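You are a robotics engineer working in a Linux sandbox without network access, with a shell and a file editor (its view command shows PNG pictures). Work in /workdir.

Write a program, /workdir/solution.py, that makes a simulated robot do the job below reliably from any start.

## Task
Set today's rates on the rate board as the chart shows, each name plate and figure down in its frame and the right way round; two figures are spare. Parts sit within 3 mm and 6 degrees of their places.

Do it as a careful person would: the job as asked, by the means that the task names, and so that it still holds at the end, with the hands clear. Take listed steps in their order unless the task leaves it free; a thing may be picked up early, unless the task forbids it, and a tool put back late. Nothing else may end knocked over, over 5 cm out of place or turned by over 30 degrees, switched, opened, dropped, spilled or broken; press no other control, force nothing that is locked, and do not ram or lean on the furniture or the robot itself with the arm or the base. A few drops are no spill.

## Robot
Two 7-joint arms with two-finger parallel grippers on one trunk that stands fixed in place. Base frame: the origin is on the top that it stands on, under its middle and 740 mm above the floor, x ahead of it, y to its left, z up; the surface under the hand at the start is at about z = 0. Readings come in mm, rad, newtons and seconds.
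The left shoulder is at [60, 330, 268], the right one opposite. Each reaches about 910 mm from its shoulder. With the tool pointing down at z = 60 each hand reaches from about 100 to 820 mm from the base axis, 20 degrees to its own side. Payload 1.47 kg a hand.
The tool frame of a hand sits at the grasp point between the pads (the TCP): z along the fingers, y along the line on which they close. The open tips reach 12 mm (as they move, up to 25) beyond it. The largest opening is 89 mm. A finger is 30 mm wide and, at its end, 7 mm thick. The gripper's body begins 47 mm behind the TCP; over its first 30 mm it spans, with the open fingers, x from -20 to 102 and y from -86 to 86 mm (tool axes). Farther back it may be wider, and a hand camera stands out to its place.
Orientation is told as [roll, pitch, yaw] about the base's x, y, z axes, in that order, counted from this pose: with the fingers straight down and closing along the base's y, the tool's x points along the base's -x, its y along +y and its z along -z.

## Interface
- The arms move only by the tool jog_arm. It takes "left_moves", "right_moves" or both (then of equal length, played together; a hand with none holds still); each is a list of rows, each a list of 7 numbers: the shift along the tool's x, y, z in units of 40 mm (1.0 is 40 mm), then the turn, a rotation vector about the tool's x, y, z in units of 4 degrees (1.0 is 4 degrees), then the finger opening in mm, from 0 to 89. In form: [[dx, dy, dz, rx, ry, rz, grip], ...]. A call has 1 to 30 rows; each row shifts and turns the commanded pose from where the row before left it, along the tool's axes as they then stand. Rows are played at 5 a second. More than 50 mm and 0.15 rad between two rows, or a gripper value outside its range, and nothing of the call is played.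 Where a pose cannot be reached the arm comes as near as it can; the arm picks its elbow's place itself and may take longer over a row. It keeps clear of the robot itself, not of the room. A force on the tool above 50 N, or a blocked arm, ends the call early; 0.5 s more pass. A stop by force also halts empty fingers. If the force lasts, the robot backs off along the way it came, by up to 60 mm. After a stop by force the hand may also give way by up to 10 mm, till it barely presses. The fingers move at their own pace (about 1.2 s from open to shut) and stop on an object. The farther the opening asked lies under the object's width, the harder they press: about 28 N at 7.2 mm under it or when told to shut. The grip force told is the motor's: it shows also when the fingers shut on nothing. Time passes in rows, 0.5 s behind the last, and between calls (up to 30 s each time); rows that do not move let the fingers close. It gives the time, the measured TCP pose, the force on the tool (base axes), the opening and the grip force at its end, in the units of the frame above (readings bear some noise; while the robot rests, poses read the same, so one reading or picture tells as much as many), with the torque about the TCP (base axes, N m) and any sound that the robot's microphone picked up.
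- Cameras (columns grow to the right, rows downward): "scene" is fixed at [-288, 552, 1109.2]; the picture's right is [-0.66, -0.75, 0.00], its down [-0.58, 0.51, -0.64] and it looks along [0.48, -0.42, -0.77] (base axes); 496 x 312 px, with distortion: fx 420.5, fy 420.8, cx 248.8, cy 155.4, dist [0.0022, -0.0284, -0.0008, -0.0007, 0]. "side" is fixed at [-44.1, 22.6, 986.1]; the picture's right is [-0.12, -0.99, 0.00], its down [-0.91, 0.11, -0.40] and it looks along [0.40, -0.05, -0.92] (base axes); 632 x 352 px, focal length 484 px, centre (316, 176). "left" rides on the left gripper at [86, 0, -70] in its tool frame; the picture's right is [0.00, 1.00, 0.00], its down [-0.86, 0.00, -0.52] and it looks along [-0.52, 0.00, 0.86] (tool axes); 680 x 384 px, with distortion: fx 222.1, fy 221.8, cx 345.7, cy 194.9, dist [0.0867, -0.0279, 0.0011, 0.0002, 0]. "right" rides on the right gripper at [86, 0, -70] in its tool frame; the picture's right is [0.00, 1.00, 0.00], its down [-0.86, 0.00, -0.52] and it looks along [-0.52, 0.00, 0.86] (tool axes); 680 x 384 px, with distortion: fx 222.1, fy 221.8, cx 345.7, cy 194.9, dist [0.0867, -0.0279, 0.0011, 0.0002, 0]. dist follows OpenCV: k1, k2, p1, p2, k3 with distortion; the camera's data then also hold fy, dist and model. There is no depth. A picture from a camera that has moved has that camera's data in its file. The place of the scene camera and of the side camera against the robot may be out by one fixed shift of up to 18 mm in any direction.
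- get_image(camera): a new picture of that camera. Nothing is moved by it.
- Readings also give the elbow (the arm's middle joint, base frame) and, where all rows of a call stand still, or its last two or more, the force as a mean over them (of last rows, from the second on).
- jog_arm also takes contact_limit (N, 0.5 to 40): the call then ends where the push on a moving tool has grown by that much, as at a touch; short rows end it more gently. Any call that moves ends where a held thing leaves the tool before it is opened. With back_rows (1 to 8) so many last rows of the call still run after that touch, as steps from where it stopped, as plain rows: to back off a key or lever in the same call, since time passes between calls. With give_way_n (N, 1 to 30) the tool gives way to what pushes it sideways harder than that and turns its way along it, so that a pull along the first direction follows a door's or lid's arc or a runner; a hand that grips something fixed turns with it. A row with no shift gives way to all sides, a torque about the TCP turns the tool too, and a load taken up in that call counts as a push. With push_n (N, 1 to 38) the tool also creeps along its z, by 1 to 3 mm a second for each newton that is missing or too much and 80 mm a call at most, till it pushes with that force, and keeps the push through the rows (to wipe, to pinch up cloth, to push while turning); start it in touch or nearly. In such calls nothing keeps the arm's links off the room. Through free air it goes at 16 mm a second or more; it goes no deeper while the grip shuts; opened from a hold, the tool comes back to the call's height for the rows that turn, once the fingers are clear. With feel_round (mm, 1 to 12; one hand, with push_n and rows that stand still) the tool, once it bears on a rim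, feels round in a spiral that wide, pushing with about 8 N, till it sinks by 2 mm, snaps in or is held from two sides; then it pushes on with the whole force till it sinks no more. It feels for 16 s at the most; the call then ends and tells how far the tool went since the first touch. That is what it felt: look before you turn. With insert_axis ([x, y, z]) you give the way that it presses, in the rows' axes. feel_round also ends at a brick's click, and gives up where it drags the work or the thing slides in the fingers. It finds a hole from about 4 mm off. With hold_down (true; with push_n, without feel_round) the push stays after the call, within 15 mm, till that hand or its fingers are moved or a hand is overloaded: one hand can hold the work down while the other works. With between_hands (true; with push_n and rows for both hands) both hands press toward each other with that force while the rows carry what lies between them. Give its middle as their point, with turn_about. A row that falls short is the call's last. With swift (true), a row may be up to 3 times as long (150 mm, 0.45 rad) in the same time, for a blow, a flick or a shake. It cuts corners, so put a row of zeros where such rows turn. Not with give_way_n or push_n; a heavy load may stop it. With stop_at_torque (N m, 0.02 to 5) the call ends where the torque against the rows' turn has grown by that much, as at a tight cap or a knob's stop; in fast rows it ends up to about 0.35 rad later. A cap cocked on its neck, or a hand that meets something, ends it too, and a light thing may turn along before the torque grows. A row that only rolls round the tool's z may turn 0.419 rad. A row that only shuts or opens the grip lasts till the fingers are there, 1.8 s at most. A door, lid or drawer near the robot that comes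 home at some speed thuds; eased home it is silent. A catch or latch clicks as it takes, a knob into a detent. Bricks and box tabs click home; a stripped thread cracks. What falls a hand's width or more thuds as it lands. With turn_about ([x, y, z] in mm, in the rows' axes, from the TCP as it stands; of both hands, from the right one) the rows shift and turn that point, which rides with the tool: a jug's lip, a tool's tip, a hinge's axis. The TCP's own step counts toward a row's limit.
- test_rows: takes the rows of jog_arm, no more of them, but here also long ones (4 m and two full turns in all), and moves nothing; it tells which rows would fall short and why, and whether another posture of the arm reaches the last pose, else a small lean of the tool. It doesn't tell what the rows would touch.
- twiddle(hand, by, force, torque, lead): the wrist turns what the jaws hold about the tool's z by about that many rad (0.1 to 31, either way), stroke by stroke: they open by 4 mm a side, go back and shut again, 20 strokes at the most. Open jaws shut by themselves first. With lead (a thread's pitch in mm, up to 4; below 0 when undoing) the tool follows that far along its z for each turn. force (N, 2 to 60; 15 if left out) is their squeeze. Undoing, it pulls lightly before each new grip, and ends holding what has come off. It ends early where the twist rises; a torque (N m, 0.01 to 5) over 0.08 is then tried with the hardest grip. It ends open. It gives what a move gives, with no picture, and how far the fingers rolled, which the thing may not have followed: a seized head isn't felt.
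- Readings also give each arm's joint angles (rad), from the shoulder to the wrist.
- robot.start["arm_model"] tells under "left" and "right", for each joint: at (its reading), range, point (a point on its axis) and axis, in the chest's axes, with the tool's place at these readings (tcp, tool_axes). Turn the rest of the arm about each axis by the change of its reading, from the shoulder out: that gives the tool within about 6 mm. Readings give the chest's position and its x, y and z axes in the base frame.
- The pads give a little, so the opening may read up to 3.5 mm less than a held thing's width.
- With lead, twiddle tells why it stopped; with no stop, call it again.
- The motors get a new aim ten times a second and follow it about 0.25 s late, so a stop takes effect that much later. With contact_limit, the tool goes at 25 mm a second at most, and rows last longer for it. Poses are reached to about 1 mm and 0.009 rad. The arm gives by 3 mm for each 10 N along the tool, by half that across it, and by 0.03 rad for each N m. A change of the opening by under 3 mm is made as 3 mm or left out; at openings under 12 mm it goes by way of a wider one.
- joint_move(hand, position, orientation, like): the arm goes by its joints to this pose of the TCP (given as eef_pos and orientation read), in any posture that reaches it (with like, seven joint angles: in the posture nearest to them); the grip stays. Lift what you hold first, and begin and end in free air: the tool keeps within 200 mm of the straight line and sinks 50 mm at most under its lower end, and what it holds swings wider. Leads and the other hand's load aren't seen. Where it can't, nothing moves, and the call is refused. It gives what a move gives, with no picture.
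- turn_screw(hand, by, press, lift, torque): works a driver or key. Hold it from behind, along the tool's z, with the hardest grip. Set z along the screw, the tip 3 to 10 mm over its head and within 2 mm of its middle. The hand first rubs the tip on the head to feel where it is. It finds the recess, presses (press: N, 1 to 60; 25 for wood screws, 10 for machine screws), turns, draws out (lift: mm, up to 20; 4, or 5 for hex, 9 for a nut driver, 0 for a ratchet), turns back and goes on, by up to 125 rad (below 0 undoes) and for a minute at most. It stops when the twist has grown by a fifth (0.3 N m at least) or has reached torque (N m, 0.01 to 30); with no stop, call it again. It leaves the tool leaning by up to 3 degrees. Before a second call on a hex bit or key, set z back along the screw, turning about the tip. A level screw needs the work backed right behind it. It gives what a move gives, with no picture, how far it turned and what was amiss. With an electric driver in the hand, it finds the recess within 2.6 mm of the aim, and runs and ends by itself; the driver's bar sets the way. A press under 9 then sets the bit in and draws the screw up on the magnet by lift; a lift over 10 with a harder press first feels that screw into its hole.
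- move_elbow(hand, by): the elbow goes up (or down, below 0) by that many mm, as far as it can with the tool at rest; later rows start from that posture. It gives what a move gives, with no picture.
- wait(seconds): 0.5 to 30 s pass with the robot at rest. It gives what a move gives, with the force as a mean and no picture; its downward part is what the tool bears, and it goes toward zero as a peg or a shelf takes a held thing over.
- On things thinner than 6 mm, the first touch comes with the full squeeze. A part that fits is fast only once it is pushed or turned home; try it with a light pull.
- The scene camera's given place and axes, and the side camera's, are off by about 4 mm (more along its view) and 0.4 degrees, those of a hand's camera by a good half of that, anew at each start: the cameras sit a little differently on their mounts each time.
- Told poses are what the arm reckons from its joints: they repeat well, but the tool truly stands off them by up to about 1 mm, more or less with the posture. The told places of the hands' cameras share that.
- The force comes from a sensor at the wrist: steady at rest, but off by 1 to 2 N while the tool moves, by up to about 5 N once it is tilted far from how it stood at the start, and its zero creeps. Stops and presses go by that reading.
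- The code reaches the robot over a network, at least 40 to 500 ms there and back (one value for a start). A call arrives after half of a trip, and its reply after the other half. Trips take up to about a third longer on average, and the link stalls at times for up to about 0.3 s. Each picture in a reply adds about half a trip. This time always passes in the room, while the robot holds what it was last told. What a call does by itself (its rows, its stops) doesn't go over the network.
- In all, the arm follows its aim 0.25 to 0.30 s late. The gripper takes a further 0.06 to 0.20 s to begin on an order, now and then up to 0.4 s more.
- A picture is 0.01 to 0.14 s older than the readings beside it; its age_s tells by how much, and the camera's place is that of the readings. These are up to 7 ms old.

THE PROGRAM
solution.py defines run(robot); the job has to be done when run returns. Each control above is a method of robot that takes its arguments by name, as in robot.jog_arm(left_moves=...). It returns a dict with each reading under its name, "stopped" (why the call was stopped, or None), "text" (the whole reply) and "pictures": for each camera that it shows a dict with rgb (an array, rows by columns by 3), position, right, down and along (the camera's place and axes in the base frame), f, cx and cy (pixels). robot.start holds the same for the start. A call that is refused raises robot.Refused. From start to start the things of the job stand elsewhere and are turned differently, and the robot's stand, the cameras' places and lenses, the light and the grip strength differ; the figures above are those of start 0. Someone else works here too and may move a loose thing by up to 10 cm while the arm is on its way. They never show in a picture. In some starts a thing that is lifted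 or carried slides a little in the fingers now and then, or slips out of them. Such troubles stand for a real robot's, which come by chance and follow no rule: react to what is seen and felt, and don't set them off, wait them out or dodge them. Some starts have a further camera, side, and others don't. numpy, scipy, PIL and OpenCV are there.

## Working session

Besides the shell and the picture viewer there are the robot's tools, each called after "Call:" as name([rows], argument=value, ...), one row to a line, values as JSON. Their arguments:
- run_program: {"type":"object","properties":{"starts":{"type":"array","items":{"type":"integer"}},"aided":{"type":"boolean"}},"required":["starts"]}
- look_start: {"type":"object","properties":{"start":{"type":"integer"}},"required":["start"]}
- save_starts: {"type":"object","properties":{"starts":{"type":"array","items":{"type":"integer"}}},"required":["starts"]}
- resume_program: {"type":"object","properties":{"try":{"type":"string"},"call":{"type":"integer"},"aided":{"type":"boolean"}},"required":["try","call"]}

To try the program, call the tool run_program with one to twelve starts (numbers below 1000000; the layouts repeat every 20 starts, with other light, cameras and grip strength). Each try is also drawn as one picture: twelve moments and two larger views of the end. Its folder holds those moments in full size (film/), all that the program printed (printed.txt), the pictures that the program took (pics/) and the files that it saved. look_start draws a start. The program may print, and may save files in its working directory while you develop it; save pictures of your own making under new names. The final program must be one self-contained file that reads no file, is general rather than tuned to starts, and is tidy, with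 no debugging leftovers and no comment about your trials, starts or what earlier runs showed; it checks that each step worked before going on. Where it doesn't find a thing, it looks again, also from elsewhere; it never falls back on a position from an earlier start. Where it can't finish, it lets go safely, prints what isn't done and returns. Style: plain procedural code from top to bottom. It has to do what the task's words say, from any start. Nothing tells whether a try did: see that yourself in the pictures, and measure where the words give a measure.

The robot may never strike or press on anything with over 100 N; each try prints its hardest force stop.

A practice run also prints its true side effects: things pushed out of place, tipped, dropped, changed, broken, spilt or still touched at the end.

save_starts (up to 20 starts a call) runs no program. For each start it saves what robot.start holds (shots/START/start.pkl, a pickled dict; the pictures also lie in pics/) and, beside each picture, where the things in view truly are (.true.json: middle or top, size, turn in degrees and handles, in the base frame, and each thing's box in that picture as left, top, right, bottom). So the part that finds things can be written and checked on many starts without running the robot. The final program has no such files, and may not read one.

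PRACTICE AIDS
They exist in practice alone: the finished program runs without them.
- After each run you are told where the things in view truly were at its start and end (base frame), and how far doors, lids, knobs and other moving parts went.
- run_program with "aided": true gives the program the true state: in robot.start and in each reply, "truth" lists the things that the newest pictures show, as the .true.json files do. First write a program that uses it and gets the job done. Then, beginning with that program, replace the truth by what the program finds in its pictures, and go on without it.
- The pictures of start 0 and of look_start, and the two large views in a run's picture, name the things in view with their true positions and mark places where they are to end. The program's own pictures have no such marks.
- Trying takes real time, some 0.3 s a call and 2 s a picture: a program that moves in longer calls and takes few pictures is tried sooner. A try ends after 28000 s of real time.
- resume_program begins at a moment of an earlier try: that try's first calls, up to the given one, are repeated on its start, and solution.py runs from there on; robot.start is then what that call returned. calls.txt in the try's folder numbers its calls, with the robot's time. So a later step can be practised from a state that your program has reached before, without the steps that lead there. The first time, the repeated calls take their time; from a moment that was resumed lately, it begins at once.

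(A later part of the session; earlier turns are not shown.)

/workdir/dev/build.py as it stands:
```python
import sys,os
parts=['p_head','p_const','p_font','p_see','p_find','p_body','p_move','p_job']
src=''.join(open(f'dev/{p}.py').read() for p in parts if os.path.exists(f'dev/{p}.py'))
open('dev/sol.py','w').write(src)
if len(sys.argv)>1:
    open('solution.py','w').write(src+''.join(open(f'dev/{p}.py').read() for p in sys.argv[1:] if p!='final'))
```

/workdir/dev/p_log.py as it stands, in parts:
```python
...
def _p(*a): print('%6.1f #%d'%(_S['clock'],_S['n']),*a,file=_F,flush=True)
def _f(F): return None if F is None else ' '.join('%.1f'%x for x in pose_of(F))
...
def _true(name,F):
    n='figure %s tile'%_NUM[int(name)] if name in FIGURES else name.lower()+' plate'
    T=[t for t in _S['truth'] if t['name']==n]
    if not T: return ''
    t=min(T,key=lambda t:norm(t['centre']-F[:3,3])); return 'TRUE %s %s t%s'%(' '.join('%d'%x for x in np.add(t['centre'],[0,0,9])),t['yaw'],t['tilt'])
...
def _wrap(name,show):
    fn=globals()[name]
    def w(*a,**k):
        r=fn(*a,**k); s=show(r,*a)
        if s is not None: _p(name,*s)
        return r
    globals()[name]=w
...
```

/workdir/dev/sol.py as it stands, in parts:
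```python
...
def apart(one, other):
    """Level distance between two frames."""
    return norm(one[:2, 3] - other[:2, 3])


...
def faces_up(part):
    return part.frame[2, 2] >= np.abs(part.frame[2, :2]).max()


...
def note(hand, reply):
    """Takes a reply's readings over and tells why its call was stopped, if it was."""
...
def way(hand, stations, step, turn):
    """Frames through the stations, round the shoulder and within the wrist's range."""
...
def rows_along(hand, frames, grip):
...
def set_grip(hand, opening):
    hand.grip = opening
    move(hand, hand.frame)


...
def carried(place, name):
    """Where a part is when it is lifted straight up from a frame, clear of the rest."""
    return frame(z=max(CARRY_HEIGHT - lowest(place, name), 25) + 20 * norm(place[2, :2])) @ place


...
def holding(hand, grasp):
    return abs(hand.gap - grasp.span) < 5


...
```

```bash
cd /workdir && grep -v '  short' runs/013_start19/out.txt | awk '$1>190 && $1<285' | cut -c1-230; echo; grep -v '  short' runs/013_start10/out.txt | awk '$1>190 && $1<260' | cut -c1-230; echo; grep -v '  short' runs/013_start12/out.txt | awk '$1>280 && $1<420' | cut -c1-230
```

```text
 190.3 #134 lower h 0.1 238.3 98.8 34.0 -89.9 0.0 0.0
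 199.2 #142 examine left Aloo Sev ['v44', 'v45'] last v45 238.9 98.8 34.0 -90.2 0.0 0.0 TRUE 239 98 34 -90.0 t0
 199.2 #142 sits_in True 0.0 0.2 0.0 -0.2 0.0 0.0
 204.1 #146 examine left Gathiya ['v46', 'v47'] last v47 311.7 307.7 22.4 -91.1 0.0 0.0 TRUE 312 307 22 -91.0 t0
 205.8 #148 choose_grasp [0, 0, 0, 14] 180.7 98.8 34.0 -90.0 0.0 0.0 hand 180.7 98.8 48.7 -90.0 0.0 0.0
 213.0 #155 take True v49 311.7 307.7 22.5 -91.1 0.0 0.0 gap 34.1 held -0.3 0.0 -14.1 0.0 0.0 0.0 seen -0.9 -0.1 -15.1 -0.1 0.0 -0.1  TRUE 313 307 22 -91.0 t0
 214.4 #156   STOP jog_arm stopped in row 4 (left hand): the held thing left the tool; the commanded pose is now the measured one
 222.6 #164 examine left Gathiya ['v50', 'v51'] last v51 308.4 309.0 21.6 -91.2 0.0 0.0 TRUE 309 308 22 -91.0 t0
 225.6 #168 examine left Gathiya ['v52', 'v53'] last v53 308.5 308.8 21.9 -91.1 0.0 0.0 TRUE 309 308 22 -91.0 t0
 227.5 #170 choose_grasp [0, 0, 0, 14] 180.7 98.8 34.0 -90.0 0.0 0.0 hand 180.7 98.8 48.7 -90.0 0.0 0.0
 237.6 #177 take True v55 308.4 308.8 21.9 -91.2 0.0 0.0 gap 34.1 held 0.1 0.0 -14.6 0.0 0.0 0.0 seen 0.1 -0.1 -14.3 0.2 0.1 0.0  TRUE 308 308 22 -91.0 t0
 239.1 #178   STOP jog_arm stopped in row 4 (left hand): the held thing left the tool; the commanded pose is now the measured one
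 247.4 #186 examine left Gathiya ['v56', 'v57'] last v57 307.0 310.4 21.2 -86.4 0.0 0.0 TRUE 307 309 22 -86.0 t0
 250.9 #190 examine left Gathiya ['v58', 'v59'] last v59 307.0 310.0 21.7 -86.3 0.0 0.0 TRUE 307 309 22 -86.0 t0
 252.6 #192 choose_grasp [0, 0, 0, 14] 180.7 98.8 34.0 -90.0 0.0 0.0 hand 180.7 98.8 48.7 -90.0 0.0 0.0
 260.0 #199 take True v61 307.0 309.9 21.9 -86.3 0.0 0.0 gap 34.1 held 0.1 0.0 -14.8 -0.0 0.0 0.0 seen 0.3 -0.1 -15.0 -0.0 0.1 -0.0  TRUE 307 309 22 -86.0 t0
 264.9 #202 follow_slide v62 held 0.1 0.0 -14.8 -0.0 0.0 0.0 | 182.0 98.2 66.2 -89.7 -0.2 -0.1 TRUE 182 97 66 -90.0 t0
 269.7 #205 lower h 0.4 180.5 98.9 34.0 -89.9 0.0 0.0
 280.8 #215 examine left Gathiya ['v63', 'v65'] last v65 180.7 98.4 34.2 -89.8 0.0 0.0 TRUE 181 98 34 -90.0 t0
 280.8 #215 sits_in True 0.3 0.3 0.2 0.2 0.0 0.0

 191.9 #146 examine left Aloo Sev ['v43', 'v44'] last v44 289.3 146.9 34.4 -89.9 0.0 0.0 TRUE 289 148 34 -90.0 t0
 191.9 #146 sits_in True 0.4 -0.4 0.4 0.1 0.0 0.0
 196.4 #150 examine left Gathiya ['v45', 'v46'] last v46 359.4 358.4 22.4 -90.0 0.0 0.0 TRUE 359 359 22 -90.0 t0
 198.3 #152 choose_grasp [0, 0, 0, 14] 231.7 147.2 34.0 -90.0 0.0 0.0 hand 231.7 147.2 48.7 -90.0 0.0 0.0
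 205.2 #159 take True v48 359.2 358.5 22.0 -90.1 0.0 0.0 gap 33.8 held -0.0 -0.0 -15.1 -0.0 0.0 0.0 seen -0.7 -0.1 -15.5 -0.3 0.6 0.5  TRUE 359 359 22 -90.0 t0
 207.1 #161   STOP jog_arm stopped in row 1 (left hand): the held thing left the tool; the commanded pose is now the measured one
 214.6 #169 examine left Gathiya ['v49', 'v50'] last v50 362.6 358.2 21.7 -89.0 0.0 0.0 TRUE 362 359 22 -89.0 t0
 218.0 #173 examine left Gathiya ['v51', 'v52'] last v52 362.5 358.0 22.4 -89.1 0.0 0.0 TRUE 362 359 22 -89.0 t0
 219.8 #175 choose_grasp [0, 0, 0, 14] 231.7 147.2 34.0 -90.0 0.0 0.0 hand 231.7 147.2 48.7 -90.0 0.0 0.0
 226.6 #182 take True v54 362.4 358.0 22.1 -89.1 0.0 0.0 gap 33.8 held -0.9 0.0 -15.7 -0.0 0.0 0.0 seen -0.9 -0.1 -15.7 -0.1 -0.0 0.2  TRUE 362 359 22 -89.0 t0
 231.6 #185 follow_slide v55 held -0.9 0.0 -15.7 -0.0 0.0 0.0 | 232.0 146.9 66.2 -90.2 0.3 0.0 TRUE 231 148 66 -90.0 t0
 237.0 #189 lower h 0.6 231.6 147.2 34.0 -89.9 0.0 0.0
 244.9 #197 examine left Gathiya ['v56', 'v57'] last v57 231.3 147.7 34.2 -90.1 0.0 0.0 TRUE 230 148 34 -90.0 t0
 244.9 #197 sits_in True -0.3 -0.7 0.2 -0.2 0.0 0.0
 249.1 #200 parts_in v58 4(420,-214,20,-83) 8(304,-213,21,-84) 1(362,-213,22,-88) 6(175,-214,16,-146) 0(246,-214,20,-91) 2(304,-276,21,-93) 2(420,-151,20,-84) 3(304,-151,21,-98) 5(362,-275,21,-84) 7(225,-293,20,75)
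 255.8 #202 parts_in v59 5(362,-276,21,-84) 3(303,-152,21,-98) 2(420,-151,20,-85) 2(304,-276,21,-93) 4(421,-213,19,-83) 1(363,-212,15,-88) 8(304,-214,22,-83) 7(225,-293,22,74) 6(177,-216,21,-146)

 282.7 #178 examine right 1 ['v50', 'v51'] last v51 405.3 -26.9 34.0 -90.1 0.0 0.0 TRUE 404 -26 34 -90.0 t0
 282.7 #178 sits_in True 0.6 -0.4 -0.0 -0.2 0.0 0.0
 288.3 #182 examine right 6 ['v52', 'v53'] last v53 172.1 -297.1 19.3 -123.6 0.0 0.0 TRUE 171 -298 18 -125.0 t0
 290.8 #193 choose_grasp [90, 8, 25, 6] 405.8 -80.3 34.0 -89.9 0.0 0.0 hand 419.2 -80.3 49.5 0.1 25.0 -0.0
 305.5 #199 take False v54 171.7 -297.5 18.6 -124.7 0.0 0.0 gap 36.0 held -5.5 -0.0 -30.2 -90.0 0.0 25.0 seen None  TRUE 171 -298 18 -125.0 t0
 316.1 #206 examine right 6 ['v55', 'v56'] last v56 171.9 -297.0 19.0 -123.7 0.0 0.0 TRUE 171 -298 18 -125.0 t0
 318.8 #219 choose_grasp [180, 0, 25, 14] 405.8 -80.3 34.0 -89.9 0.0 0.0 hand 405.8 -74.9 49.5 90.1 25.0 0.0
 331.7 #225 take False v57 171.5 -297.6 18.2 -124.8 0.0 0.0 gap 47.9 held 2.1 -0.0 -25.4 180.0 25.0 0.0 seen None  TRUE 171 -298 18 -125.0 t0
 341.4 #232 examine right 6 ['v58', 'v59'] last v59 172.0 -297.2 18.7 -123.9 0.0 0.0 TRUE 171 -298 18 -125.0 t0
 343.9 #250 choose_grasp [90, 8, 15, 6] 405.8 -80.3 34.0 -89.9 0.0 0.0 hand 417.2 -80.3 49.7 0.1 15.0 0.0
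 360.2 #255 slide_clear True 156.0 -269.5 18.7 -123.9 0.0 0.0
 370.6 #262 examine right 6 ['v60', 'v61'] last v61 157.1 -271.5 19.0 -123.9 0.0 0.0 TRUE 156 -272 18 -124.0 t0
 372.9 #264 choose_grasp [180, 0, 25, 14] 405.8 -80.3 34.0 -89.9 0.0 0.0 hand 405.8 -74.9 49.5 90.1 25.0 0.0
 383.9 #271 take True v63 156.6 -272.4 17.9 -124.4 0.0 0.0 gap 33.8 held 1.6 -0.0 -16.2 180.0 25.0 0.0 seen 3.5 -0.2 -14.0 -179.8 25.1 -0.2  TRUE 156 -272 18 -125.0 t0
 389.8 #274 follow_slide v64 held 1.6 -0.0 -16.2 180.0 25.0 0.0 | 406.6 -81.0 66.2 -89.8 0.1 -0.1 TRUE 406 -81 67 -90.0 t0
 389.8 #274 follow_board FAILED [64]
 393.8 #277 sight_board True v65 333.7 29.7 16.0 -89.9 0.0 0.0
 396.4 #279 follow_slide v66 held 1.6 -0.0 -16.2 180.0 25.0 0.0 | 406.6 -80.3 65.7 -89.9 -0.1 -0.1 TRUE 406 -80 66 -90.0 t0
 396.4 #279 follow_board FAILED [66]
 403.1 #283 lower h 0.9 405.9 -80.1 34.0 -89.9 0.0 0.0
 413.7 #291 examine right 6 ['v67', 'v68'] last v68 406.2 -79.2 33.6 -89.6 0.0 0.0 TRUE 406 -79 34 -90.0 t0
 413.7 #291 sits_in True -1.0 0.8 -0.4 0.4 0.0 0.0
 419.2 #295 examine right 2 ['v69', 'v70'] last v70 420.5 -203.1 21.5 -85.1 0.0 0.0 TRUE 420 -203 22 -85.0 t0
```

```bash
cd /workdir && cat > dev/x8.py <<'E'

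_carry=carry; _D={'n':0,'rng':None,'done':set()}
def carry(hand, part, grasp, place):
    if _D['rng'] is None: _D['rng']=np.random.default_rng(int(abs(hand.robot.start['right_eef_pos'][1])*10))
    rng=_D['rng']; key=tuple(np.round(place[:2,3]/20))
    if faces_up(part) and holding(hand,grasp) and apart(hand.frame,place)>80 and part.name not in _D['done'] and part.name in _DROP:
        _D['done'].add(part.name)
        fr=way(hand,[hand.frame,carried(place,part.name)@inv(grasp.held)],20,7)
        i=rng.integers(0,max(1,len(fr)-3))
        rows=rows_along(hand,fr[:i+5],hand.grip)
        for row in rows[hand.name+'_moves'][i:]: row[6]=grasp.span+6
        note(hand,hand.robot.jog_arm(**rows)); set_grip(hand,hand.grip)
        _p('DROPPED',part.name,_f(hand.frame),hand.gap)
        return holding(hand,grasp)
    return _carry(hand,part,grasp,place)
_DROP=('Aloo Sev','Gathiya','1','7','4','5')
_wrap('printed_face',lambda r,v,n,b:(n,_f(r),_true(n,r)))
E
python3 dev/build.py p_log x8
```

```text
(no output)
```

Call:
run_program(starts=[0,5,13,16], aided=true)

```text
start 0: the program ran to its end; ended at 1316 s after 729 calls; force stops 0; side effects: none; picture: runs/014_start0/film.png
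truly, at the start (base frame, mm): rate board middle [333.0, 30.0, 11.0], turned -90.0 degrees; roasted gram plate middle [304.0, 302.0, 13.0], turned -88.0 degrees; ratlami sev plate middle [246.0, 309.0, 13.0], turned -92.0 degrees; aloo sev plate middle [420.0, 303.0, 13.0], turned -89.0 degrees; gathiya plate middle [362.0, 307.0, 13.0], turned -91.0 degrees; figure one tile middle [362.0, -265.0, 13.0], turned -88.0 degrees; figure six tile middle [246.0, -327.0, 13.0], turned -83.0 degrees; figure two tile middle [420.0, -203.0, 13.0], turned -85.0 degrees; figure seven tile middle [173.0, -312.0, 9.0], turned -172.0 degrees; figure two tile middle [304.0, -327.0, 13.0], turned -94.0 degrees; figure four tile middle [420.0, -265.0, 13.0], turned -83.0 degrees; figure three tile middle [304.0, -203.0, 13.0], turned -99.0 degrees; figure five tile middle [362.0, -327.0, 13.0], turned -84.0 degrees; rate chart middle [628.0, 30.0, 132.0], turned -90.0 degrees; figure eight tile middle [304.0, -265.0, 13.0], turned -85.0 degrees; figure tray middle [333.0, -265.0, 7.0], turned -90.0 degrees
truly, at the end (base frame, mm): rate board middle [333.0, 30.0, 11.0], turned -90.0 degrees; roasted gram plate middle [405.0, 97.0, 25.0], turned -90.0 degrees; ratlami sev plate middle [348.0, 99.0, 25.0], turned -90.0 degrees; aloo sev plate middle [289.0, 98.0, 25.0], turned -90.0 degrees; gathiya plate middle [231.0, 99.0, 25.0], turned -90.0 degrees; figure one tile middle [404.0, -27.0, 25.0], turned -90.0 degrees; figure six tile middle [406.0, -79.0, 25.0], turned -90.0 degrees; figure two tile middle [347.0, -26.0, 25.0], turned -90.0 degrees; figure seven tile middle [347.0, -80.0, 25.0], turned -90.0 degrees; figure two tile middle [289.0, -26.0, 25.0], turned -90.0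 degrees; figure four tile middle [289.0, -80.0, 25.0], turned -90.0 degrees; figure three tile middle [232.0, -26.0, 25.0], turned -90.0 degrees; figure five tile middle [231.0, -80.0, 25.0], turned -90.0 degrees; name plate tray middle [333.0, 305.0, 7.0], turned -90.0 degrees; figure eight tile middle [304.0, -265.0, 13.0], turned -85.0 degrees; figure tray middle [333.0, -265.0, 7.0], turned -90.0 degrees
solution.py:1396: UserWarning: Gimbal lock detected. Setting third angle to zero since it is not possible to uniquely determine all angles.
  _wrap('take',lambda r,h,p,g,v:(r,'v%d'%(len(_V)-1),_f(p.frame),'gap',h.gap,'held',_f(getattr(g,'held',None)),'seen',_f(getattr(g,'seen',None)),'doubted'*p.doubted,_true(p.name,p.frame)))
The rates are set as the chart shows.

start 5: the program ran to its end; ended at 868 s after 615 calls; force stops 0; side effects: none; picture: runs/014_start5/film.png
truly, at the start (base frame, mm): rate board middle [333.0, 80.0, 11.0], turned -90.0 degrees; roasted gram plate middle [304.0, 352.0, 13.0], turned -88.0 degrees; ratlami sev plate middle [246.0, 359.0, 13.0], turned -92.0 degrees; aloo sev plate middle [420.0, 353.0, 13.0], turned -89.0 degrees; gathiya plate middle [362.0, 357.0, 13.0], turned -91.0 degrees; figure one tile middle [368.0, -230.0, 13.0], turned -86.0 degrees; figure six tile middle [169.0, -194.0, 9.0], turned -100.0 degrees; figure two tile middle [424.0, -166.0, 13.0], turned -83.0 degrees; figure seven tile middle [251.0, -171.0, 13.0], turned -93.0 degrees; figure two tile middle [285.0, -297.0, 13.0], turned -115.0 degrees; figure four tile middle [426.0, -228.0, 13.0], turned -82.0 degrees; figure three tile middle [308.0, -169.0, 13.0], turned -97.0 degrees; figure five tile middle [370.0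, -292.0, 13.0], turned -83.0 degrees; rate chart middle [628.0, 80.0, 132.0], turned -90.0 degrees; figure eight tile middle [310.0, -231.0, 13.0], turned -83.0 degrees; figure tray middle [339.0, -231.0, 7.0], turned -88.0 degrees
truly, at the end (base frame, mm): rate board middle [333.0, 80.0, 11.0], turned -90.0 degrees; roasted gram plate middle [404.0, 149.0, 25.0], turned -90.0 degrees; ratlami sev plate middle [348.0, 147.0, 25.0], turned -90.0 degrees; aloo sev plate middle [289.0, 148.0, 25.0], turned -90.0 degrees; gathiya plate middle [231.0, 147.0, 25.0], turned -90.0 degrees; figure one tile middle [404.0, 24.0, 25.0], turned -90.0 degrees; figure six tile middle [405.0, -30.0, 25.0], turned -90.0 degrees; figure two tile middle [347.0, 25.0, 25.0], turned -90.0 degrees; figure seven tile middle [347.0, -30.0, 25.0], turned -90.0 degrees; figure two tile middle [289.0, 24.0, 25.0], turned -90.0 degrees; figure four tile middle [289.0, -30.0, 25.0], turned -90.0 degrees; figure three tile middle [231.0, 24.0, 25.0], turned -90.0 degrees; figure five tile middle [232.0, -30.0, 25.0], turned -90.0 degrees; name plate tray middle [333.0, 355.0, 7.0], turned -90.0 degrees; figure eight tile middle [310.0, -231.0, 13.0], turned -83.0 degrees; figure tray middle [339.0, -231.0, 7.0], turned -88.0 degrees
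The rates are set as the chart shows.

start 13: the program ran to its end; ended at 1910 s after 990 calls; force stops 0; side effects: none; picture: runs/014_start13/film.png
truly, at the start (base frame, mm): rate board middle [333.0, 80.0, 11.0], turned -90.0 degrees; roasted gram plate middle [304.0, 352.0, 13.0], turned -88.0 degrees; ratlami sev plate middle [246.0, 359.0, 13.0], turned -92.0 degrees; aloo sev plate middle [420.0, 353.0, 13.0], turned -89.0 degrees; gathiya plate middle [362.0, 357.0, 13.0], turned -91.0 degrees; figure one tile middle [362.0, -215.0, 13.0], turned -88.0 degrees; figure six tile middle [246.0, -277.0, 13.0], turned -83.0 degrees; figure two tile middle [420.0, -153.0, 13.0], turned -85.0 degrees; figure seven tile middle [168.0, -244.0, 9.0], turned 79.0 degrees; figure two tile middle [304.0, -277.0, 13.0], turned -94.0 degrees; figure four tile middle [420.0, -215.0, 13.0], turned -83.0 degrees; figure three tile middle [304.0, -153.0, 13.0], turned -99.0 degrees; figure five tile middle [362.0, -277.0, 13.0], turned -84.0 degrees; rate chart middle [628.0, 80.0, 132.0], turned -90.0 degrees; figure eight tile middle [304.0, -215.0, 13.0], turned -85.0 degrees; figure tray middle [333.0, -215.0, 7.0], turned -90.0 degrees
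truly, at the end (base frame, mm): rate board middle [333.0, 80.0, 11.0], turned -90.0 degrees; roasted gram plate middle [405.0, 149.0, 25.0], turned -90.0 degrees; ratlami sev plate middle [347.0, 147.0, 25.0], turned -90.0 degrees; aloo sev plate middle [289.0, 148.0, 25.0], turned -90.0 degrees; gathiya plate middle [230.0, 147.0, 25.0], turned -90.0 degrees; figure one tile middle [406.0, 24.0, 25.0], turned -90.0 degrees; figure six tile middle [404.0, -30.0, 25.0], turned -90.0 degrees; figure two tile middle [347.0, 25.0, 25.0], turned -90.0 degrees; figure seven tile middle [346.0, -31.0, 25.0], turned -90.0 degrees; figure two tile middle [289.0, 25.0, 25.0], turned -90.0 degrees; figure four tile middle [288.0, -30.0, 25.0], turned -90.0 degrees; figure three tile middle [230.0, 24.0, 25.0], turned -90.0 degrees; figure five tile middle [230.0, -30.0, 25.0], turned -90.0 degrees; name plate tray middle [333.0, 355.0, 7.0], turned -90.0 degrees; figure eight tile middle [304.0, -215.0, 13.0], turned -85.0 degrees; figure tray middle [333.0, -215.0, 7.0], turned -90.0 degrees
solution.py:1396: UserWarning: Gimbal lock detected. Setting third angle to zero since it is not possible to uniquely determine all angles.
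  _wrap('take',lambda r,h,p,g,v:(r,'v%d'%(len(_V)-1),_f(p.frame),'gap',h.gap,'held',_f(getattr(g,'held',None)),'seen',_f(getattr(g,'seen',None)),'doubted'*p.doubted,_true(p.name,p.frame)))
The rates are set as the chart shows.

start 16: the program ran to its end; ended at 1252 s after 802 calls; force stops 0; side effects: none; picture: runs/014_start16/film.png
truly, at the start (base frame, mm): rate board middle [338.0, 78.0, 11.0], turned -89.0 degrees; roasted gram plate middle [300.0, 360.0, 13.0], turned -87.0 degrees; ratlami sev plate middle [242.0, 367.0, 13.0], turned -91.0 degrees; aloo sev plate middle [416.0, 363.0, 13.0], turned -88.0 degrees; gathiya plate middle [358.0, 366.0, 13.0], turned -90.0 degrees; figure one tile middle [373.0, -247.0, 13.0], turned -92.0 degrees; figure six tile middle [169.0, -250.0, 9.0], turned 176.0 degrees; figure two tile middle [435.0, -189.0, 13.0], turned -89.0 degrees; figure seven tile middle [262.0, -177.0, 13.0], turned -99.0 degrees; figure two tile middle [311.0, -305.0, 13.0], turned -98.0 degrees; figure four tile middle [431.0, -251.0, 13.0], turned -87.0 degrees; figure three tile middle [320.0, -181.0, 13.0], turned -103.0 degrees; figure five tile middle [369.0, -309.0, 13.0], turned -88.0 degrees; figure eight tile middle [315.0, -243.0, 13.0], turned -89.0 degrees; figure tray middle [344.0, -245.0, 7.0], turned -94.0 degrees; figure zero tile middle [257.0, -239.0, 13.0], turned -95.0 degrees
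truly, at the end (base frame, mm): rate board middle [338.0, 78.0, 11.0], turned -89.0 degrees; roasted gram plate middle [408.0, 146.0, 25.0], turned -89.0 degrees; ratlami sev plate middle [351.0, 146.0, 25.0], turned -89.0 degrees; aloo sev plate middle [292.0, 146.0, 25.0], turned -90.0 degrees; gathiya plate middle [235.0, 146.0, 25.0], turned -89.0 degrees; figure one tile middle [409.0, 22.0, 25.0], turned -90.0 degrees; figure six tile middle [411.0, -32.0, 25.0], turned -89.0 degrees; figure two tile middle [352.0, 21.0, 25.0], turned -90.0 degrees; figure seven tile middle [352.0, -32.0, 25.0], turned -90.0 degrees; figure two tile middle [294.0, 22.0, 25.0], turned -89.0 degrees; figure four tile middle [294.0, -33.0, 25.0], turned -90.0 degrees; figure three tile middle [236.0, 21.0, 25.0], turned -89.0 degrees; figure five tile middle [236.0, -33.0, 25.0], turned -89.0 degrees; name plate tray middle [329.0, 364.0, 7.0], turned -89.0 degrees; figure eight tile middle [315.0, -243.0, 13.0], turned -89.0 degrees; figure tray middle [344.0, -245.0, 7.0], turned -94.0 degrees
solution.py:1396: UserWarning: Gimbal lock detected. Setting third angle to zero since it is not possible to uniquely determine all angles.
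  _wrap('take',lambda r,h,p,g,v:(r,'v%d'%(len(_V)-1),_f(p.frame),'gap',h.gap,'held',_f(getattr(g,'held',None)),'seen',_f(getattr(g,'seen',None)),'doubted'*p.doubted,_true(p.name,p.frame)))
The rates are set as the chart shows.
```

```bash
cd /workdir && for s in 0 5 16; do echo "== $s"; grep -v '  short' runs/014_start$s/out.txt | grep -E 'STOP|SOUND|REF|UNREA|False|None|printed_face|slide_clear|Trace|END|DROP' | cut -c1-170; done
```

```text
== 0
 179.7 #112 DROPPED Aloo Sev 371.2 185.7 80.7 -89.6 0.3 0.0 22.0
 204.2 #128 examine left Aloo Sev None last v39 370.7 187.0 34.0 -89.6 0.0 0.0 TRUE 406 254 28 -91.0 t5
 273.6 #172 DROPPED Gathiya 342.6 235.4 80.6 -90.9 0.0 -0.1 22.0
 297.6 #188 examine left Gathiya None last v56 342.6 235.0 34.0 -90.9 0.0 0.0 TRUE 358 288 22 -93.0 t0
 387.6 #237 DROPPED 1 409.1 -97.6 80.5 90.3 -0.1 0.2 22.0
 415.2 #253 printed_face 1 391.7 -173.0 20.4 21.8 1.6 -90.8 TRUE 396 -181 30 22.0 t90
 452.0 #265 printed_face 1 400.0 -189.1 20.0 24.0 -2.5 92.3 TRUE 396 -181 30 22.0 t90
 487.7 #276   STOP jog_arm stopped in row 7 (right hand): the arm was blocked; the commanded pose is now the measured one
 495.8 #280   UNREACHED arm can: row 14 (row 14: joint 5 at its end (1 is at the shoulder); short by 0.0 mm and 0.087 rad)
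 657.6 #385 DROPPED 7 347.9 -82.9 81.3 90.0 25.0 0.3 22.0
 685.5 #401 printed_face 7 318.0 -139.3 5.5 -0.1 -2.4 163.5 TRUE 318 -136 24 0.0 t157
 723.4 #413 printed_face 7 317.7 -139.7 5.9 179.8 -0.4 -159.6 TRUE 318 -136 24 0.0 t157
 760.5 #425   STOP jog_arm stopped in row 1 (right hand): the arm was blocked (hand on something outside); the commanded pose is now the measured one
 761.8 #426   STOP jog_arm stopped in row 3 (right hand): the arm was blocked; the commanded pose is now the measured one
 769.5 #430   UNREACHED arm can: row 15 (row 15: joint 3, 5 at its end (1 is at the shoulder); short by 1.0 mm and 0.07 rad)
 796.0 #443 printed_face 7 364.5 -269.8 20.0 -173.5 1.6 91.7 TRUE 365 -277 30 -174.0 t90
 820.2 #455 printed_face 7 363.7 -268.7 20.8 -171.7 0.8 88.9 TRUE 365 -277 30 -174.0 t90
 983.4 #550 DROPPED 4 328.2 -113.3 79.9 91.4 0.2 -0.1 22.0
1010.8 #566 printed_face 4 357.5 -181.1 18.2 175.3 -87.6 90.9 TRUE 357 -189 28 176.0 t90
1048.2 #578 printed_face 4 356.6 -199.8 18.4 -38.6 86.6 54.6 TRUE 357 -189 28 176.0 t90
1089.0 #589   STOP jog_arm stopped in row 8 (right hand): the arm was blocked; the commanded pose is now the measured one
1096.4 #593   UNREACHED arm can: row 14 (row 14: joint 3, 5 at its end (1 is at the shoulder); short by 1.0 mm and 0.07 rad)
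1122.8 #606 examine right 4 None last v174 357.9 -272.8 34.0 102.9 0.0 0.0 TRUE 365 -294 22 90.0 t0
1229.4 #678 DROPPED 5 323.0 -179.8 80.2 93.2 0.1 0.0 22.0
1253.4 #694 examine right 5 None last v198 322.4 -180.0 34.0 -86.8 0.0 0.0 TRUE 351 -234 22 -80.0 t0
1315.4 #729 END real 1465 cpu 166 views 209
== 5
 160.8 #113 DROPPED Aloo Sev 396.5 281.0 80.3 -89.0 -0.1 -0.2 22.1
 181.8 #129 examine left Aloo Sev None last v41 396.6 279.9 34.0 -89.0 0.0 0.0 TRUE 417 353 22 -91.0 t0
 244.9 #173 DROPPED Gathiya 271.6 177.5 80.6 -90.3 -0.2 0.1 22.1
 268.8 #189 examine left Gathiya None last v58 271.9 177.4 34.0 -90.3 0.0 0.0 TRUE 324 225 46 -133.0 t16
 293.5 #204   STOP jog_arm stopped in row 7 (left hand): the held thing left the tool; the commanded pose is now the measured one
 316.7 #220 examine left Gathiya None last v68 229.4 148.3 34.0 -90.0 0.0 0.0 TRUE 242 154 40 -101.0 t10
 325.3 #224 sits_in False -6.2 9.9 5.6 -11.0 3.0 9.3
 389.6 #269 DROPPED 1 403.0 -139.6 80.7 92.6 -0.1 0.2 22.1
 410.2 #285 examine right 1 None last v87 402.9 -139.2 34.0 -87.4 0.0 0.0 TRUE 390 -195 22 -85.0 t0
 548.9 #390 DROPPED 7 298.2 -111.6 80.2 88.4 -0.1 0.0 22.1
 573.0 #406 examine right 7 None last v120 298.0 -111.4 34.0 -91.6 0.0 0.0 TRUE 237 -163 22 -111.0 t0
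 667.9 #478 DROPPED 4 368.9 -109.9 80.5 94.3 0.0 0.0 22.1
 691.8 #494 examine right 4 None last v144 369.0 -110.1 34.0 -85.6 0.0 0.0 TRUE 400 -158 22 -81.0 t0
 790.8 #566 DROPPED 5 299.2 -93.9 79.8 92.4 0.1 0.1 22.1
 814.6 #582 examine right 5 None last v168 299.7 -94.1 34.0 -87.6 0.0 0.0 TRUE 335 -149 22 -88.0 t0
 867.6 #615 END real 950 cpu 93 views 178
== 16
 162.6 #112 DROPPED Aloo Sev 397.0 288.2 81.1 -88.5 0.3 -0.1 22.0
 183.7 #128 examine left Aloo Sev None last v41 397.8 288.7 34.0 -88.4 0.0 0.0 TRUE 404 310 28 -81.0 t6
 241.6 #170   STOP jog_arm stopped in row 4 (left hand): the held thing left the tool; the commanded pose is now the measured one
 268.2 #194 DROPPED Gathiya 306.8 215.4 80.5 -90.4 -0.1 0.0 22.0
 289.6 #210 examine left Gathiya None last v64 307.2 214.4 34.0 -90.4 0.0 0.0 TRUE 339 265 37 -104.0 t15
 367.2 #259 DROPPED 1 412.5 -141.7 80.6 89.2 -0.2 -0.2 22.0
 388.0 #275 examine right 1 None last v83 411.7 -141.5 34.0 -90.8 0.0 0.0 TRUE 399 -187 22 -94.0 t0
 530.7 #385 DROPPED 7 334.9 -67.4 80.3 88.3 0.1 0.2 22.0
 554.6 #401 printed_face 7 296.7 -97.8 14.8 81.7 -87.0 -169.2 TRUE 298 -106 24 164.0 t90
 587.2 #413 printed_face 7 295.9 -97.6 14.8 97.8 -86.6 177.4 TRUE 298 -106 24 164.0 t90
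 722.0 #507 DROPPED 4 293.3 -33.0 81.2 90.4 -0.1 -0.1 22.0
 746.1 #523 printed_face 4 353.3 -111.9 -0.2 7.2 -1.6 178.5 TRUE 354 -111 18 -173.0 t180
 780.1 #535 printed_face 4 352.8 -110.9 0.2 -171.9 0.1 179.3 TRUE 354 -111 18 -173.0 t180
 827.0 #552   UNREACHED arm can: row 13 (row 13: joint 1, 5 at its end (1 is at the shoulder); short by 1.0 mm and 0.122 rad)
 847.5 #565 printed_face 4 353.4 -109.5 15.7 8.3 -2.0 -93.5 TRUE 355 -117 26 8.0 t90
 874.0 #577 printed_face 4 352.4 -108.9 16.8 8.4 0.3 -90.4 TRUE 355 -117 26 8.0 t90
1031.2 #678 DROPPED 5 291.9 -87.9 81.5 90.9 -0.2 0.0 22.0
1055.3 #694 printed_face 5 316.9 -192.7 7.5 64.1 -5.5 171.9 TRUE 316 -195 22 59.0 t180
1087.1 #706 printed_face 5 315.4 -195.0 3.4 -120.7 0.9 -179.8 TRUE 316 -195 22 59.0 t180
1153.9 #737 printed_face 5 316.5 -180.4 18.2 180.0 -88.4 165.9 TRUE 326 -183 28 -117.0 t90
1174.1 #749 printed_face 5 316.3 -180.8 17.8 143.6 -88.8 -158.6 TRUE 326 -183 28 -117.0 t90
1251.8 #802 END real 1463 cpu 197 views 230
```

```bash
cd /workdir && for s in 13; do echo "== $s"; grep -v '  short' runs/014_start$s/out.txt | grep -E 'STOP|SOUND|REF|UNREA|False|None|printed_face|slide_clear|Trace|END|DROP' | cut -c1-170; done
```

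```text
== 13
 181.2 #108 DROPPED Aloo Sev 302.9 156.7 80.9 -89.8 0.1 -0.1 22.1
 209.5 #124 examine left Aloo Sev None last v39 303.0 156.7 34.0 -89.8 0.0 0.0 TRUE 350 203 52 -97.0 t0
 278.5 #167 DROPPED Gathiya 231.2 148.0 78.5 -90.2 0.2 0.2 22.1
 306.5 #183 examine left Gathiya None last v56 231.7 146.9 34.0 -90.3 0.0 0.0 TRUE 280 187 52 -87.0 t0
 396.3 #232 DROPPED 1 408.4 -33.1 80.8 90.5 -0.1 0.0 22.1
 424.3 #248 printed_face 1 394.0 -84.0 -0.3 -178.1 -0.9 -175.3 TRUE 393 -84 18 -178.0 t180
 452.5 #260 printed_face 1 394.6 -83.3 -0.5 -179.0 1.5 177.7 TRUE 393 -84 18 -178.0 t180
 525.8 #291 printed_face 1 361.4 -209.2 20.1 -0.8 -0.5 -92.5 TRUE 361 -218 30 2.0 t90
 553.4 #303 printed_face 1 361.9 -209.2 20.5 -0.2 -2.3 -92.4 TRUE 361 -218 30 2.0 t90
 762.4 #429 DROPPED 7 217.4 -221.5 81.3 16.4 25.0 0.2 18.1
 794.7 #445 printed_face 7 119.6 -209.8 -0.8 77.9 2.3 -176.8 TRUE 121 -210 18 77.0 t180
 832.4 #457 printed_face 7 120.7 -209.5 0.5 76.7 2.6 -178.8 TRUE 121 -210 18 77.0 t180
 908.8 #494 printed_face 7 179.2 -244.2 14.2 -92.0 86.8 -82.7 TRUE 171 -243 24 -91.0 t90
 948.1 #506 printed_face 7 179.8 -243.9 15.9 -73.5 89.8 -62.8 TRUE 171 -243 24 -91.0 t90
1027.1 #536 printed_face 7 175.7 -245.3 1.0 169.5 0.5 -174.4 TRUE 175 -245 18 -11.0 t180
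1067.0 #548 printed_face 7 174.9 -244.2 0.8 168.7 -4.0 -176.7 TRUE 175 -245 18 -11.0 t180
1097.8 #556 take False v162 174.9 -244.2 0.8 168.7 -4.0 -176.7 gap 44.1 held 8.6 -0.0 -44.3 90.0 0.0 155.0 seen None  TRUE 175 -245 18 -11.0 t180
1124.6 #571 printed_face 7 175.9 -244.7 0.2 168.6 1.2 -177.9 TRUE 175 -245 18 -11.0 t180
1158.7 #584 take False v168 175.9 -244.7 0.2 168.6 1.2 -177.9 gap 43.7 held 9.2 0.0 -42.3 90.0 0.0 155.0 seen None  TRUE 175 -245 18 -11.0 t180
1185.2 #599 printed_face 7 174.7 -244.2 0.9 168.4 -4.1 -177.4 TRUE 175 -245 18 -11.0 t180
1212.7 #609 slide_clear True 144.6 -233.3 0.9 168.4 -4.1 -177.4
1240.8 #624 printed_face 7 155.7 -234.7 -0.1 167.1 2.0 -179.5 TRUE 155 -235 18 -11.0 t180
1313.2 #665 printed_face 7 359.6 -214.2 20.3 -1.3 -2.3 -94.0 TRUE 358 -223 30 2.0 t90
1339.3 #677 printed_face 7 359.6 -212.8 20.7 0.5 -2.0 -89.4 TRUE 358 -223 30 2.0 t90
1497.1 #771 DROPPED 4 320.0 -56.9 82.3 91.7 25.1 0.2 22.1
1525.7 #787 printed_face 4 373.8 -149.6 4.0 90.1 2.8 179.8 TRUE 374 -150 22 91.0 t180
1562.0 #799 printed_face 4 374.4 -150.8 3.5 91.6 5.6 -179.9 TRUE 374 -150 22 91.0 t180
1635.6 #829 printed_face 4 419.5 -149.6 18.1 79.8 -88.0 -163.7 TRUE 420 -158 28 109.0 t90
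1662.1 #841 printed_face 4 420.0 -149.6 17.6 152.6 -86.7 123.4 TRUE 420 -158 28 109.0 t90
1817.0 #936 DROPPED 5 353.0 -207.6 81.3 94.0 -0.1 0.1 22.1
1841.5 #952 examine right 5 None last v267 352.6 -207.6 34.0 -86.0 0.0 0.0 TRUE 358 -261 22 -76.0 t0
1910.2 #990 END real 2094 cpu 323 views 279
```

```bash
cd /workdir && grep -v '  short' runs/014_start0/out.txt | awk '($1>440 && $1<530) || ($1>715 && $1<800)|| ($1>1040 && $1<1125)' | cut -c1-250; sed -n '270,282p;419,431p' runs/014_start0/calls.txt | cut -c1-200; ls runs/014_start0
```

```text
 452.0 #265 parts_in v76 4(420,-265,22,-83) 3(302,-204,20,-99) 0(243,-267,20,-90) 2(420,-205,22,-85) 8(300,-268,18,-85) 5(361,-328,21,-84) 6(240,-332,17,-84) 7(175,-310,20,-172)
 452.0 #265 parts_in v78 4(420,-265,22,-83) 2(421,-206,23,-86) 2(303,-328,20,-94) 3(301,-204,20,-99)
 452.0 #265 parts_in v80 6(243,-328,19,-82) 0(241,-266,18,-90) 4(419,-265,23,-83) 2(302,-328,20,-93) 2(420,-206,22,-86) 8(300,-265,18,-84) 3(299,-202,15,-98)
 452.0 #265 block_in 1 v76.. 396.3 -180.9 20.3 24.0 -2.5 92.3
 452.0 #265 printed_face 1 400.0 -189.1 20.0 24.0 -2.5 92.3 TRUE 396 -181 30 22.0 t90
 452.0 #265 examine right 1 ['v76', 'v77', 'v78', 'v79', 'v80', 'v81'] last v81 400.0 -189.1 20.0 24.0 -2.5 92.3 TRUE 396 -181 30 22.0 t90
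 462.9 #267 choose_grasp [270, 0, 0, 14] 362.1 -263.2 26.9 -177.6 0.0 15.0 hand 363.5 -296.1 26.4 92.4 -75.0 0.0
 474.8 #273 take True v82 400.0 -189.1 20.0 24.0 -2.5 92.3 gap 30.4 held 9.1 0.0 -31.1 90.0 0.0 90.0 seen 11.7 -0.5 -26.6 90.8 2.0 90.4  TRUE 395 -180 30 25.0 t90
 487.7 #276   STOP jog_arm stopped in row 7 (right hand): the arm was blocked; the commanded pose is now the measured one
 489.5 #277 lower h 25.0 362.1 -263.2 26.9 -177.6 0.0 15.0
 495.8 #280   UNREACHED arm can: row 14 (row 14: joint 5 at its end (1 is at the shoulder); short by 0.0 mm and 0.087 rad)
 504.7 #285 examine right 1 ['v83', 'v84'] last v84 356.2 -275.4 22.1 -166.8 0.0 0.0 TRUE 356 -275 22 -167.0 t0
 509.0 #289 examine right 1 ['v85', 'v86'] last v86 356.4 -275.2 21.9 -166.8 0.0 0.0 TRUE 356 -275 22 -167.0 t0
 511.8 #291 choose_grasp [180, 0, 0, 14] 403.9 -26.3 34.0 -90.1 0.0 0.0 hand 403.9 -26.3 48.7 89.9 0.0 0.0
 524.5 #298 take True v88 356.2 -275.2 22.2 -166.7 0.0 0.0 gap 34.0 held -0.1 -0.0 -14.7 -180.0 0.0 0.0 seen 0.3 -0.2 -13.5 179.9 1.8 -0.0  TRUE 356 -274 22 -166.0 t0
 723.4 #413 parts_in v116 8(303,-267,21,-85) 2(303,-329,21,-93) 4(420,-265,22,-83) 6(405,-79,35,-89) 3(303,-203,22,-99)
 723.4 #413 parts_in v118 3(303,-203,21,-99) 2(346,-26,33,-89) 5(362,-327,22,-83) 8(304,-265,21,-85) 4(419,-265,22,-83) 6(405,-79,34,-90) 1(404,-27,33,-89)
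 723.4 #413 parts_in v120 1(404,-26,32,-90) 8(303,-266,21,-84) 0(244,-266,20,-90) 6(405,-79,33,-89)
 723.4 #413 block_in 7 v116.. 317.8 -136.6 14.3 179.8 -0.4 20.4
 723.4 #413 printed_face 7 317.7 -139.7 5.9 179.8 -0.4 -159.6 TRUE 318 -136 24 0.0 t157
 723.4 #413 examine right 7 ['v116', 'v117', 'v118', 'v119', 'v120', 'v121'] last v121 317.7 -139.7 5.9 179.8 -0.4 -159.6 TRUE 318 -136 24 0.0 t157
 737.2 #415 choose_grasp [90, 0, 0, 14] 354.2 -266.7 20.7 13.3 -0.0 -105.0 hand 361.5 -297.5 29.1 103.3 -75.0 0.0
 747.1 #421 take True v122 317.7 -139.7 5.9 179.8 -0.4 -159.6 gap 30.0 held 0.1 0.0 -32.8 -90.0 0.0 180.0 seen 0.1 0.0 -32.8 -90.0 0.0 180.0  TRUE 318 -136 24 1.0 t157
 760.5 #425   STOP jog_arm stopped in row 1 (right hand): the arm was blocked (hand on something outside); the commanded pose is now the measured one
 761.8 #426   STOP jog_arm stopped in row 3 (right hand): the arm was blocked; the commanded pose is now the measured one
 762.8 #427 lower h 16.4 354.2 -266.7 20.7 13.3 -0.0 -105.0
 769.5 #430   UNREACHED arm can: row 15 (row 15: joint 3, 5 at its end (1 is at the shoulder); short by 1.0 mm and 0.07 rad)
 796.0 #443 parts_in v123 2(302,-328,20,-94) 3(301,-203,18,-99) 5(361,-328,21,-84) 8(301,-266,18,-85) 4(420,-265,22,-83) 0(241,-266,18,-91)
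 796.0 #443 parts_in v125 4(420,-266,22,-83) 0(242,-265,18,-90) 8(300,-265,18,-84) 2(302,-328,20,-93) 6(405,-79,34,-90) 3(300,-201,18,-98) 5(361,-328,21,-84) 1(404,-27,33,-88)
 796.0 #443 parts_in v127 6(406,-77,32,-90) 3(303,-202,20,-97) 4(420,-265,21,-83) 0(244,-265,20,-90) 5(362,-328,22,-84) 8(303,-265,20,-83)
 796.0 #443 block_in 7 v123.. 365.5 -278.8 20.2 -173.5 1.6 91.7
 796.0 #443 printed_face 7 364.5 -269.8 20.0 -173.5 1.6 91.7 TRUE 365 -277 30 -174.0 t90
 796.0 #443 examine right 7 ['v123', 'v124', 'v125', 'v126', 'v127', 'v128'] last v128 364.5 -269.8 20.0 -173.5 1.6 91.7 TRUE 365 -277 30 -174.0 t90
1048.2 #578 parts_in v162 3(302,-205,19,-100) 5(362,-329,21,-84) 0(241,-270,17,-91) 2(287,-26,32,-89)
1048.2 #578 parts_in v164 1(404,-27,34,-89) 7(347,-81,35,-90) 2(289,-28,35,-90) 0(242,-267,19,-90) 8(303,-266,21,-85) 3(303,-204,21,-98) 2(346,-26,33,-89) 6(405,-80,34,-90) 5(363,-327,23,-84)
1048.2 #578 parts_in v166 2(288,-25,32,-89) 0(246,-266,21,-90) 7(347,-81,34,-90) 8(304,-265,22,-84) 2(346,-26,33,-89)
1048.2 #578 block_in 4 v162.. 357.1 -190.8 18.1 -38.6 86.6 -125.4
1048.2 #578 printed_face 4 356.6 -199.8 18.4 -38.6 86.6 54.6 TRUE 357 -189 28 176.0 t90
1048.2 #578 examine right 4 ['v162', 'v163', 'v164', 'v165', 'v166', 'v167'] last v167 356.6 -199.8 18.4 -38.6 86.6 54.6 TRUE 357 -189 28 176.0 t90
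1065.4 #580 choose_grasp [0, 0, 0, 14] 355.7 -272.9 25.5 103.3 15.0 0.0 hand 362.9 -303.1 24.5 103.3 -75.0 -0.0
1077.3 #586 take True v168 356.6 -199.8 18.4 -38.6 86.6 54.6 gap 34.4 held 8.9 0.0 -30.2 -0.0 90.0 0.0 seen 8.8 -0.6 -29.0 -163.7 87.9 -163.3  TRUE 356 -189 28 -3.0 t90
1089.0 #589   STOP jog_arm stopped in row 8 (right hand): the arm was blocked; the commanded pose is now the measured one
1090.0 #590 lower h 21.8 355.7 -272.9 25.5 103.3 15.0 0.0
1096.4 #593   UNREACHED arm can: row 14 (row 14: joint 3, 5 at its end (1 is at the shoulder); short by 1.0 mm and 0.07 rad)
1122.8 #606 parts_in v169 4(364,-294,21,90) 0(244,-266,20,-90) 5(362,-328,22,-83) 8(302,-266,19,-85) 3(302,-203,20,-99)
1122.8 #606 parts_in v171 3(305,-204,23,-98) 7(346,-80,34,-89) 6(405,-79,34,-90) 8(305,-266,23,-84) 0(247,-265,23,-90) 4(365,-294,23,90) 5(362,-328,22,-83)
1122.8 #606 parts_in v173 4(364,-294,22,90) 0(244,-264,19,-89) 6(405,-76,31,-90) 7(346,-77,31,-89) 5(362,-328,22,-82) 8(303,-265,21,-83) 3(303,-202,20,-98)
1122.8 #606 examine right 4 None last v174 357.9 -272.8 34.0 102.9 0.0 0.0 TRUE 365 -294 22 90.0 t0
270 471.0 s jog_arm
271 473.2 s jog_arm
272 474.8 s jog_arm
273 475.1 s get_image
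274 477.1 s jog_arm
275 485.6 s jog_arm
276 487.7 s jog_arm
277 489.5 s jog_arm
278 490.9 s jog_arm
279 492.2 s jog_arm
280 495.8 s jog_arm
281 497.7 s jog_arm
282 502.0 s joint_move
419 745.4 s jog_arm
420 747.1 s jog_arm
421 747.4 s get_image
422 749.2 s jog_arm
423 756.3 s jog_arm
424 759.4 s jog_arm
425 760.5 s jog_arm
426 761.8 s jog_arm
427 762.8 s jog_arm
428 764.3 s jog_arm
429 765.7 s jog_arm
430 769.5 s jog_arm
431 771.3 s jog_arm
calls.txt
film
film.png
out.txt
pics
printed.txt
solution.py
views.pkl
```

```bash
cd /workdir && for s in 0 13 16; do grep -v '  short' runs/014_start$s/out.txt | grep -A2 -E 'choose_grasp' | grep -E 'choose_grasp|lower' | grep -v -E ' 34.0 -(8|9)' | cut -c1-150; done
```

```text
 462.9 #267 choose_grasp [270, 0, 0, 14] 362.1 -263.2 26.9 -177.6 0.0 15.0 hand 363.5 -296.1 26.4 92.4 -75.0 0.0
 737.2 #415 choose_grasp [90, 0, 0, 14] 354.2 -266.7 20.7 13.3 -0.0 -105.0 hand 361.5 -297.5 29.1 103.3 -75.0 0.0
 837.0 #457 choose_grasp [270, 0, 0, 14] 364.5 -275.6 26.1 -171.7 0.0 15.0 hand 369.3 -308.2 25.6 98.3 -75.0 0.0
 860.6 #469 lower h 10.4 364.5 -275.6 26.1 -171.7 0.0 15.0
1065.4 #580 choose_grasp [0, 0, 0, 14] 355.7 -272.9 25.5 103.3 15.0 0.0 hand 362.9 -303.1 24.5 103.3 -75.0 -0.0
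 464.2 #262 choose_grasp [90, 0, 25, 14] 362.3 -205.7 20.4 1.8 0.0 -105.0 hand 363.3 -236.7 34.4 91.8 -50.0 0.0
 498.8 #275 lower h 0.7 362.3 -205.7 20.4 1.8 0.0 -105.0
 569.3 #305 choose_grasp [90, 0, 0, 14] 361.2 -215.1 25.7 -0.2 -0.0 -15.0 hand 361.1 -248.0 25.2 89.8 -75.0 -0.0
 594.6 #317 lower h 7.9 361.2 -215.1 25.7 -0.2 -0.0 -15.0
 846.4 #466 choose_grasp [0, 0, 25, 14] 160.0 -241.4 14.7 169.2 -75.0 180.0 hand 190.4 -247.2 28.7 169.2 -50.0 0.0
 878.9 #478 lower h -0.8 160.0 -241.4 14.7 169.2 -75.0 180.0
 967.3 #509 choose_grasp [0, 0, 25, 14] 162.8 -242.0 23.7 169.2 40.0 0.0 hand 188.0 -246.8 40.6 169.2 -25.0 0.0
 997.9 #520 lower h 0.3 162.8 -242.0 23.7 169.2 40.0 0.0
1081.5 #551 choose_grasp [270, 0, 25, 14] 167.8 -241.7 16.2 -101.3 0.0 105.0 hand 198.2 -247.8 30.1 168.7 -50.0 0.0
1140.9 #579 choose_grasp [270, 0, 25, 14] 167.1 -242.2 16.6 -101.4 0.0 105.0 hand 197.5 -248.3 30.6 168.6 -50.0 0.0
1196.3 #604 choose_grasp [180, 0, 15, 14] 247.6 -284.4 18.9 97.2 75.0 -180.0 hand 243.6 -253.0 30.9 -82.8 -60.0 -0.0
1252.7 #638 choose_grasp [270, 0, 25, 14] 358.2 -210.5 20.6 -177.8 0.0 105.0 hand 359.3 -241.4 34.5 92.2 -50.0 0.0
1285.9 #649 lower h 0.2 358.2 -210.5 20.6 -177.8 0.0 105.0
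1352.6 #679 choose_grasp [90, 0, 0, 14] 362.5 -212.1 25.8 1.8 -0.0 -15.0 hand 363.5 -245.0 25.3 91.8 -75.0 -0.0
1377.4 #691 lower h 8.6 362.5 -212.1 25.8 1.8 -0.0 -15.0
1575.8 #801 choose_grasp [0, 0, 0, 14] 419.8 -144.0 17.8 94.9 -75.0 -180.0 hand 422.5 -175.5 26.3 94.9 -75.0 0.0
1604.2 #813 lower h 9.3 419.8 -144.0 17.8 94.9 -75.0 -180.0
1675.9 #843 choose_grasp [180, 0, 0, 14] 420.7 -211.9 25.2 -83.2 -15.0 0.0 hand 424.4 -242.7 24.2 96.8 -75.0 -0.0
1700.1 #854 lower h 6.5 420.7 -211.9 25.2 -83.2 -15.0 0.0
 600.3 #415 choose_grasp [180, 0, 0, 14] 296.1 -99.9 24.2 -84.8 -40.0 0.0 hand 298.7 -128.4 36.4 95.2 -50.0 0.0
 623.7 #427 lower h -1.2 296.1 -99.9 24.2 -84.8 -40.0 0.0
 795.2 #537 choose_grasp [90, 0, 15, 14] 351.5 -102.6 17.4 8.1 -0.0 -105.0 hand 356.0 -133.9 29.4 98.1 -60.0 0.0
 821.0 #549 lower h 3.3 351.5 -102.6 17.4 8.1 -0.0 -105.0
 891.0 #579 choose_grasp [90, 0, 0, 14] 353.0 -111.9 25.4 8.4 0.0 -40.0 hand 357.4 -141.7 38.9 98.4 -50.0 -0.0
 916.0 #591 lower h 0.7 353.0 -111.9 25.4 8.4 0.0 -40.0
1100.6 #709 choose_grasp [180, 0, 0, 14] 310.3 -179.8 18.6 -13.0 75.0 -180.0 hand 341.1 -186.9 27.0 167.0 -75.0 -0.0
1126.6 #721 lower h 7.9 310.3 -179.8 18.6 -13.0 75.0 -180.0
1184.8 #751 choose_grasp [180, 0, 0, 14] 322.5 -182.3 24.9 -15.0 -15.0 0.0 hand 352.5 -190.3 23.9 165.0 -75.0 -0.0
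1202.8 #761 lower h 12.1 322.5 -182.3 24.9 -15.0 -15.0 0.0
```

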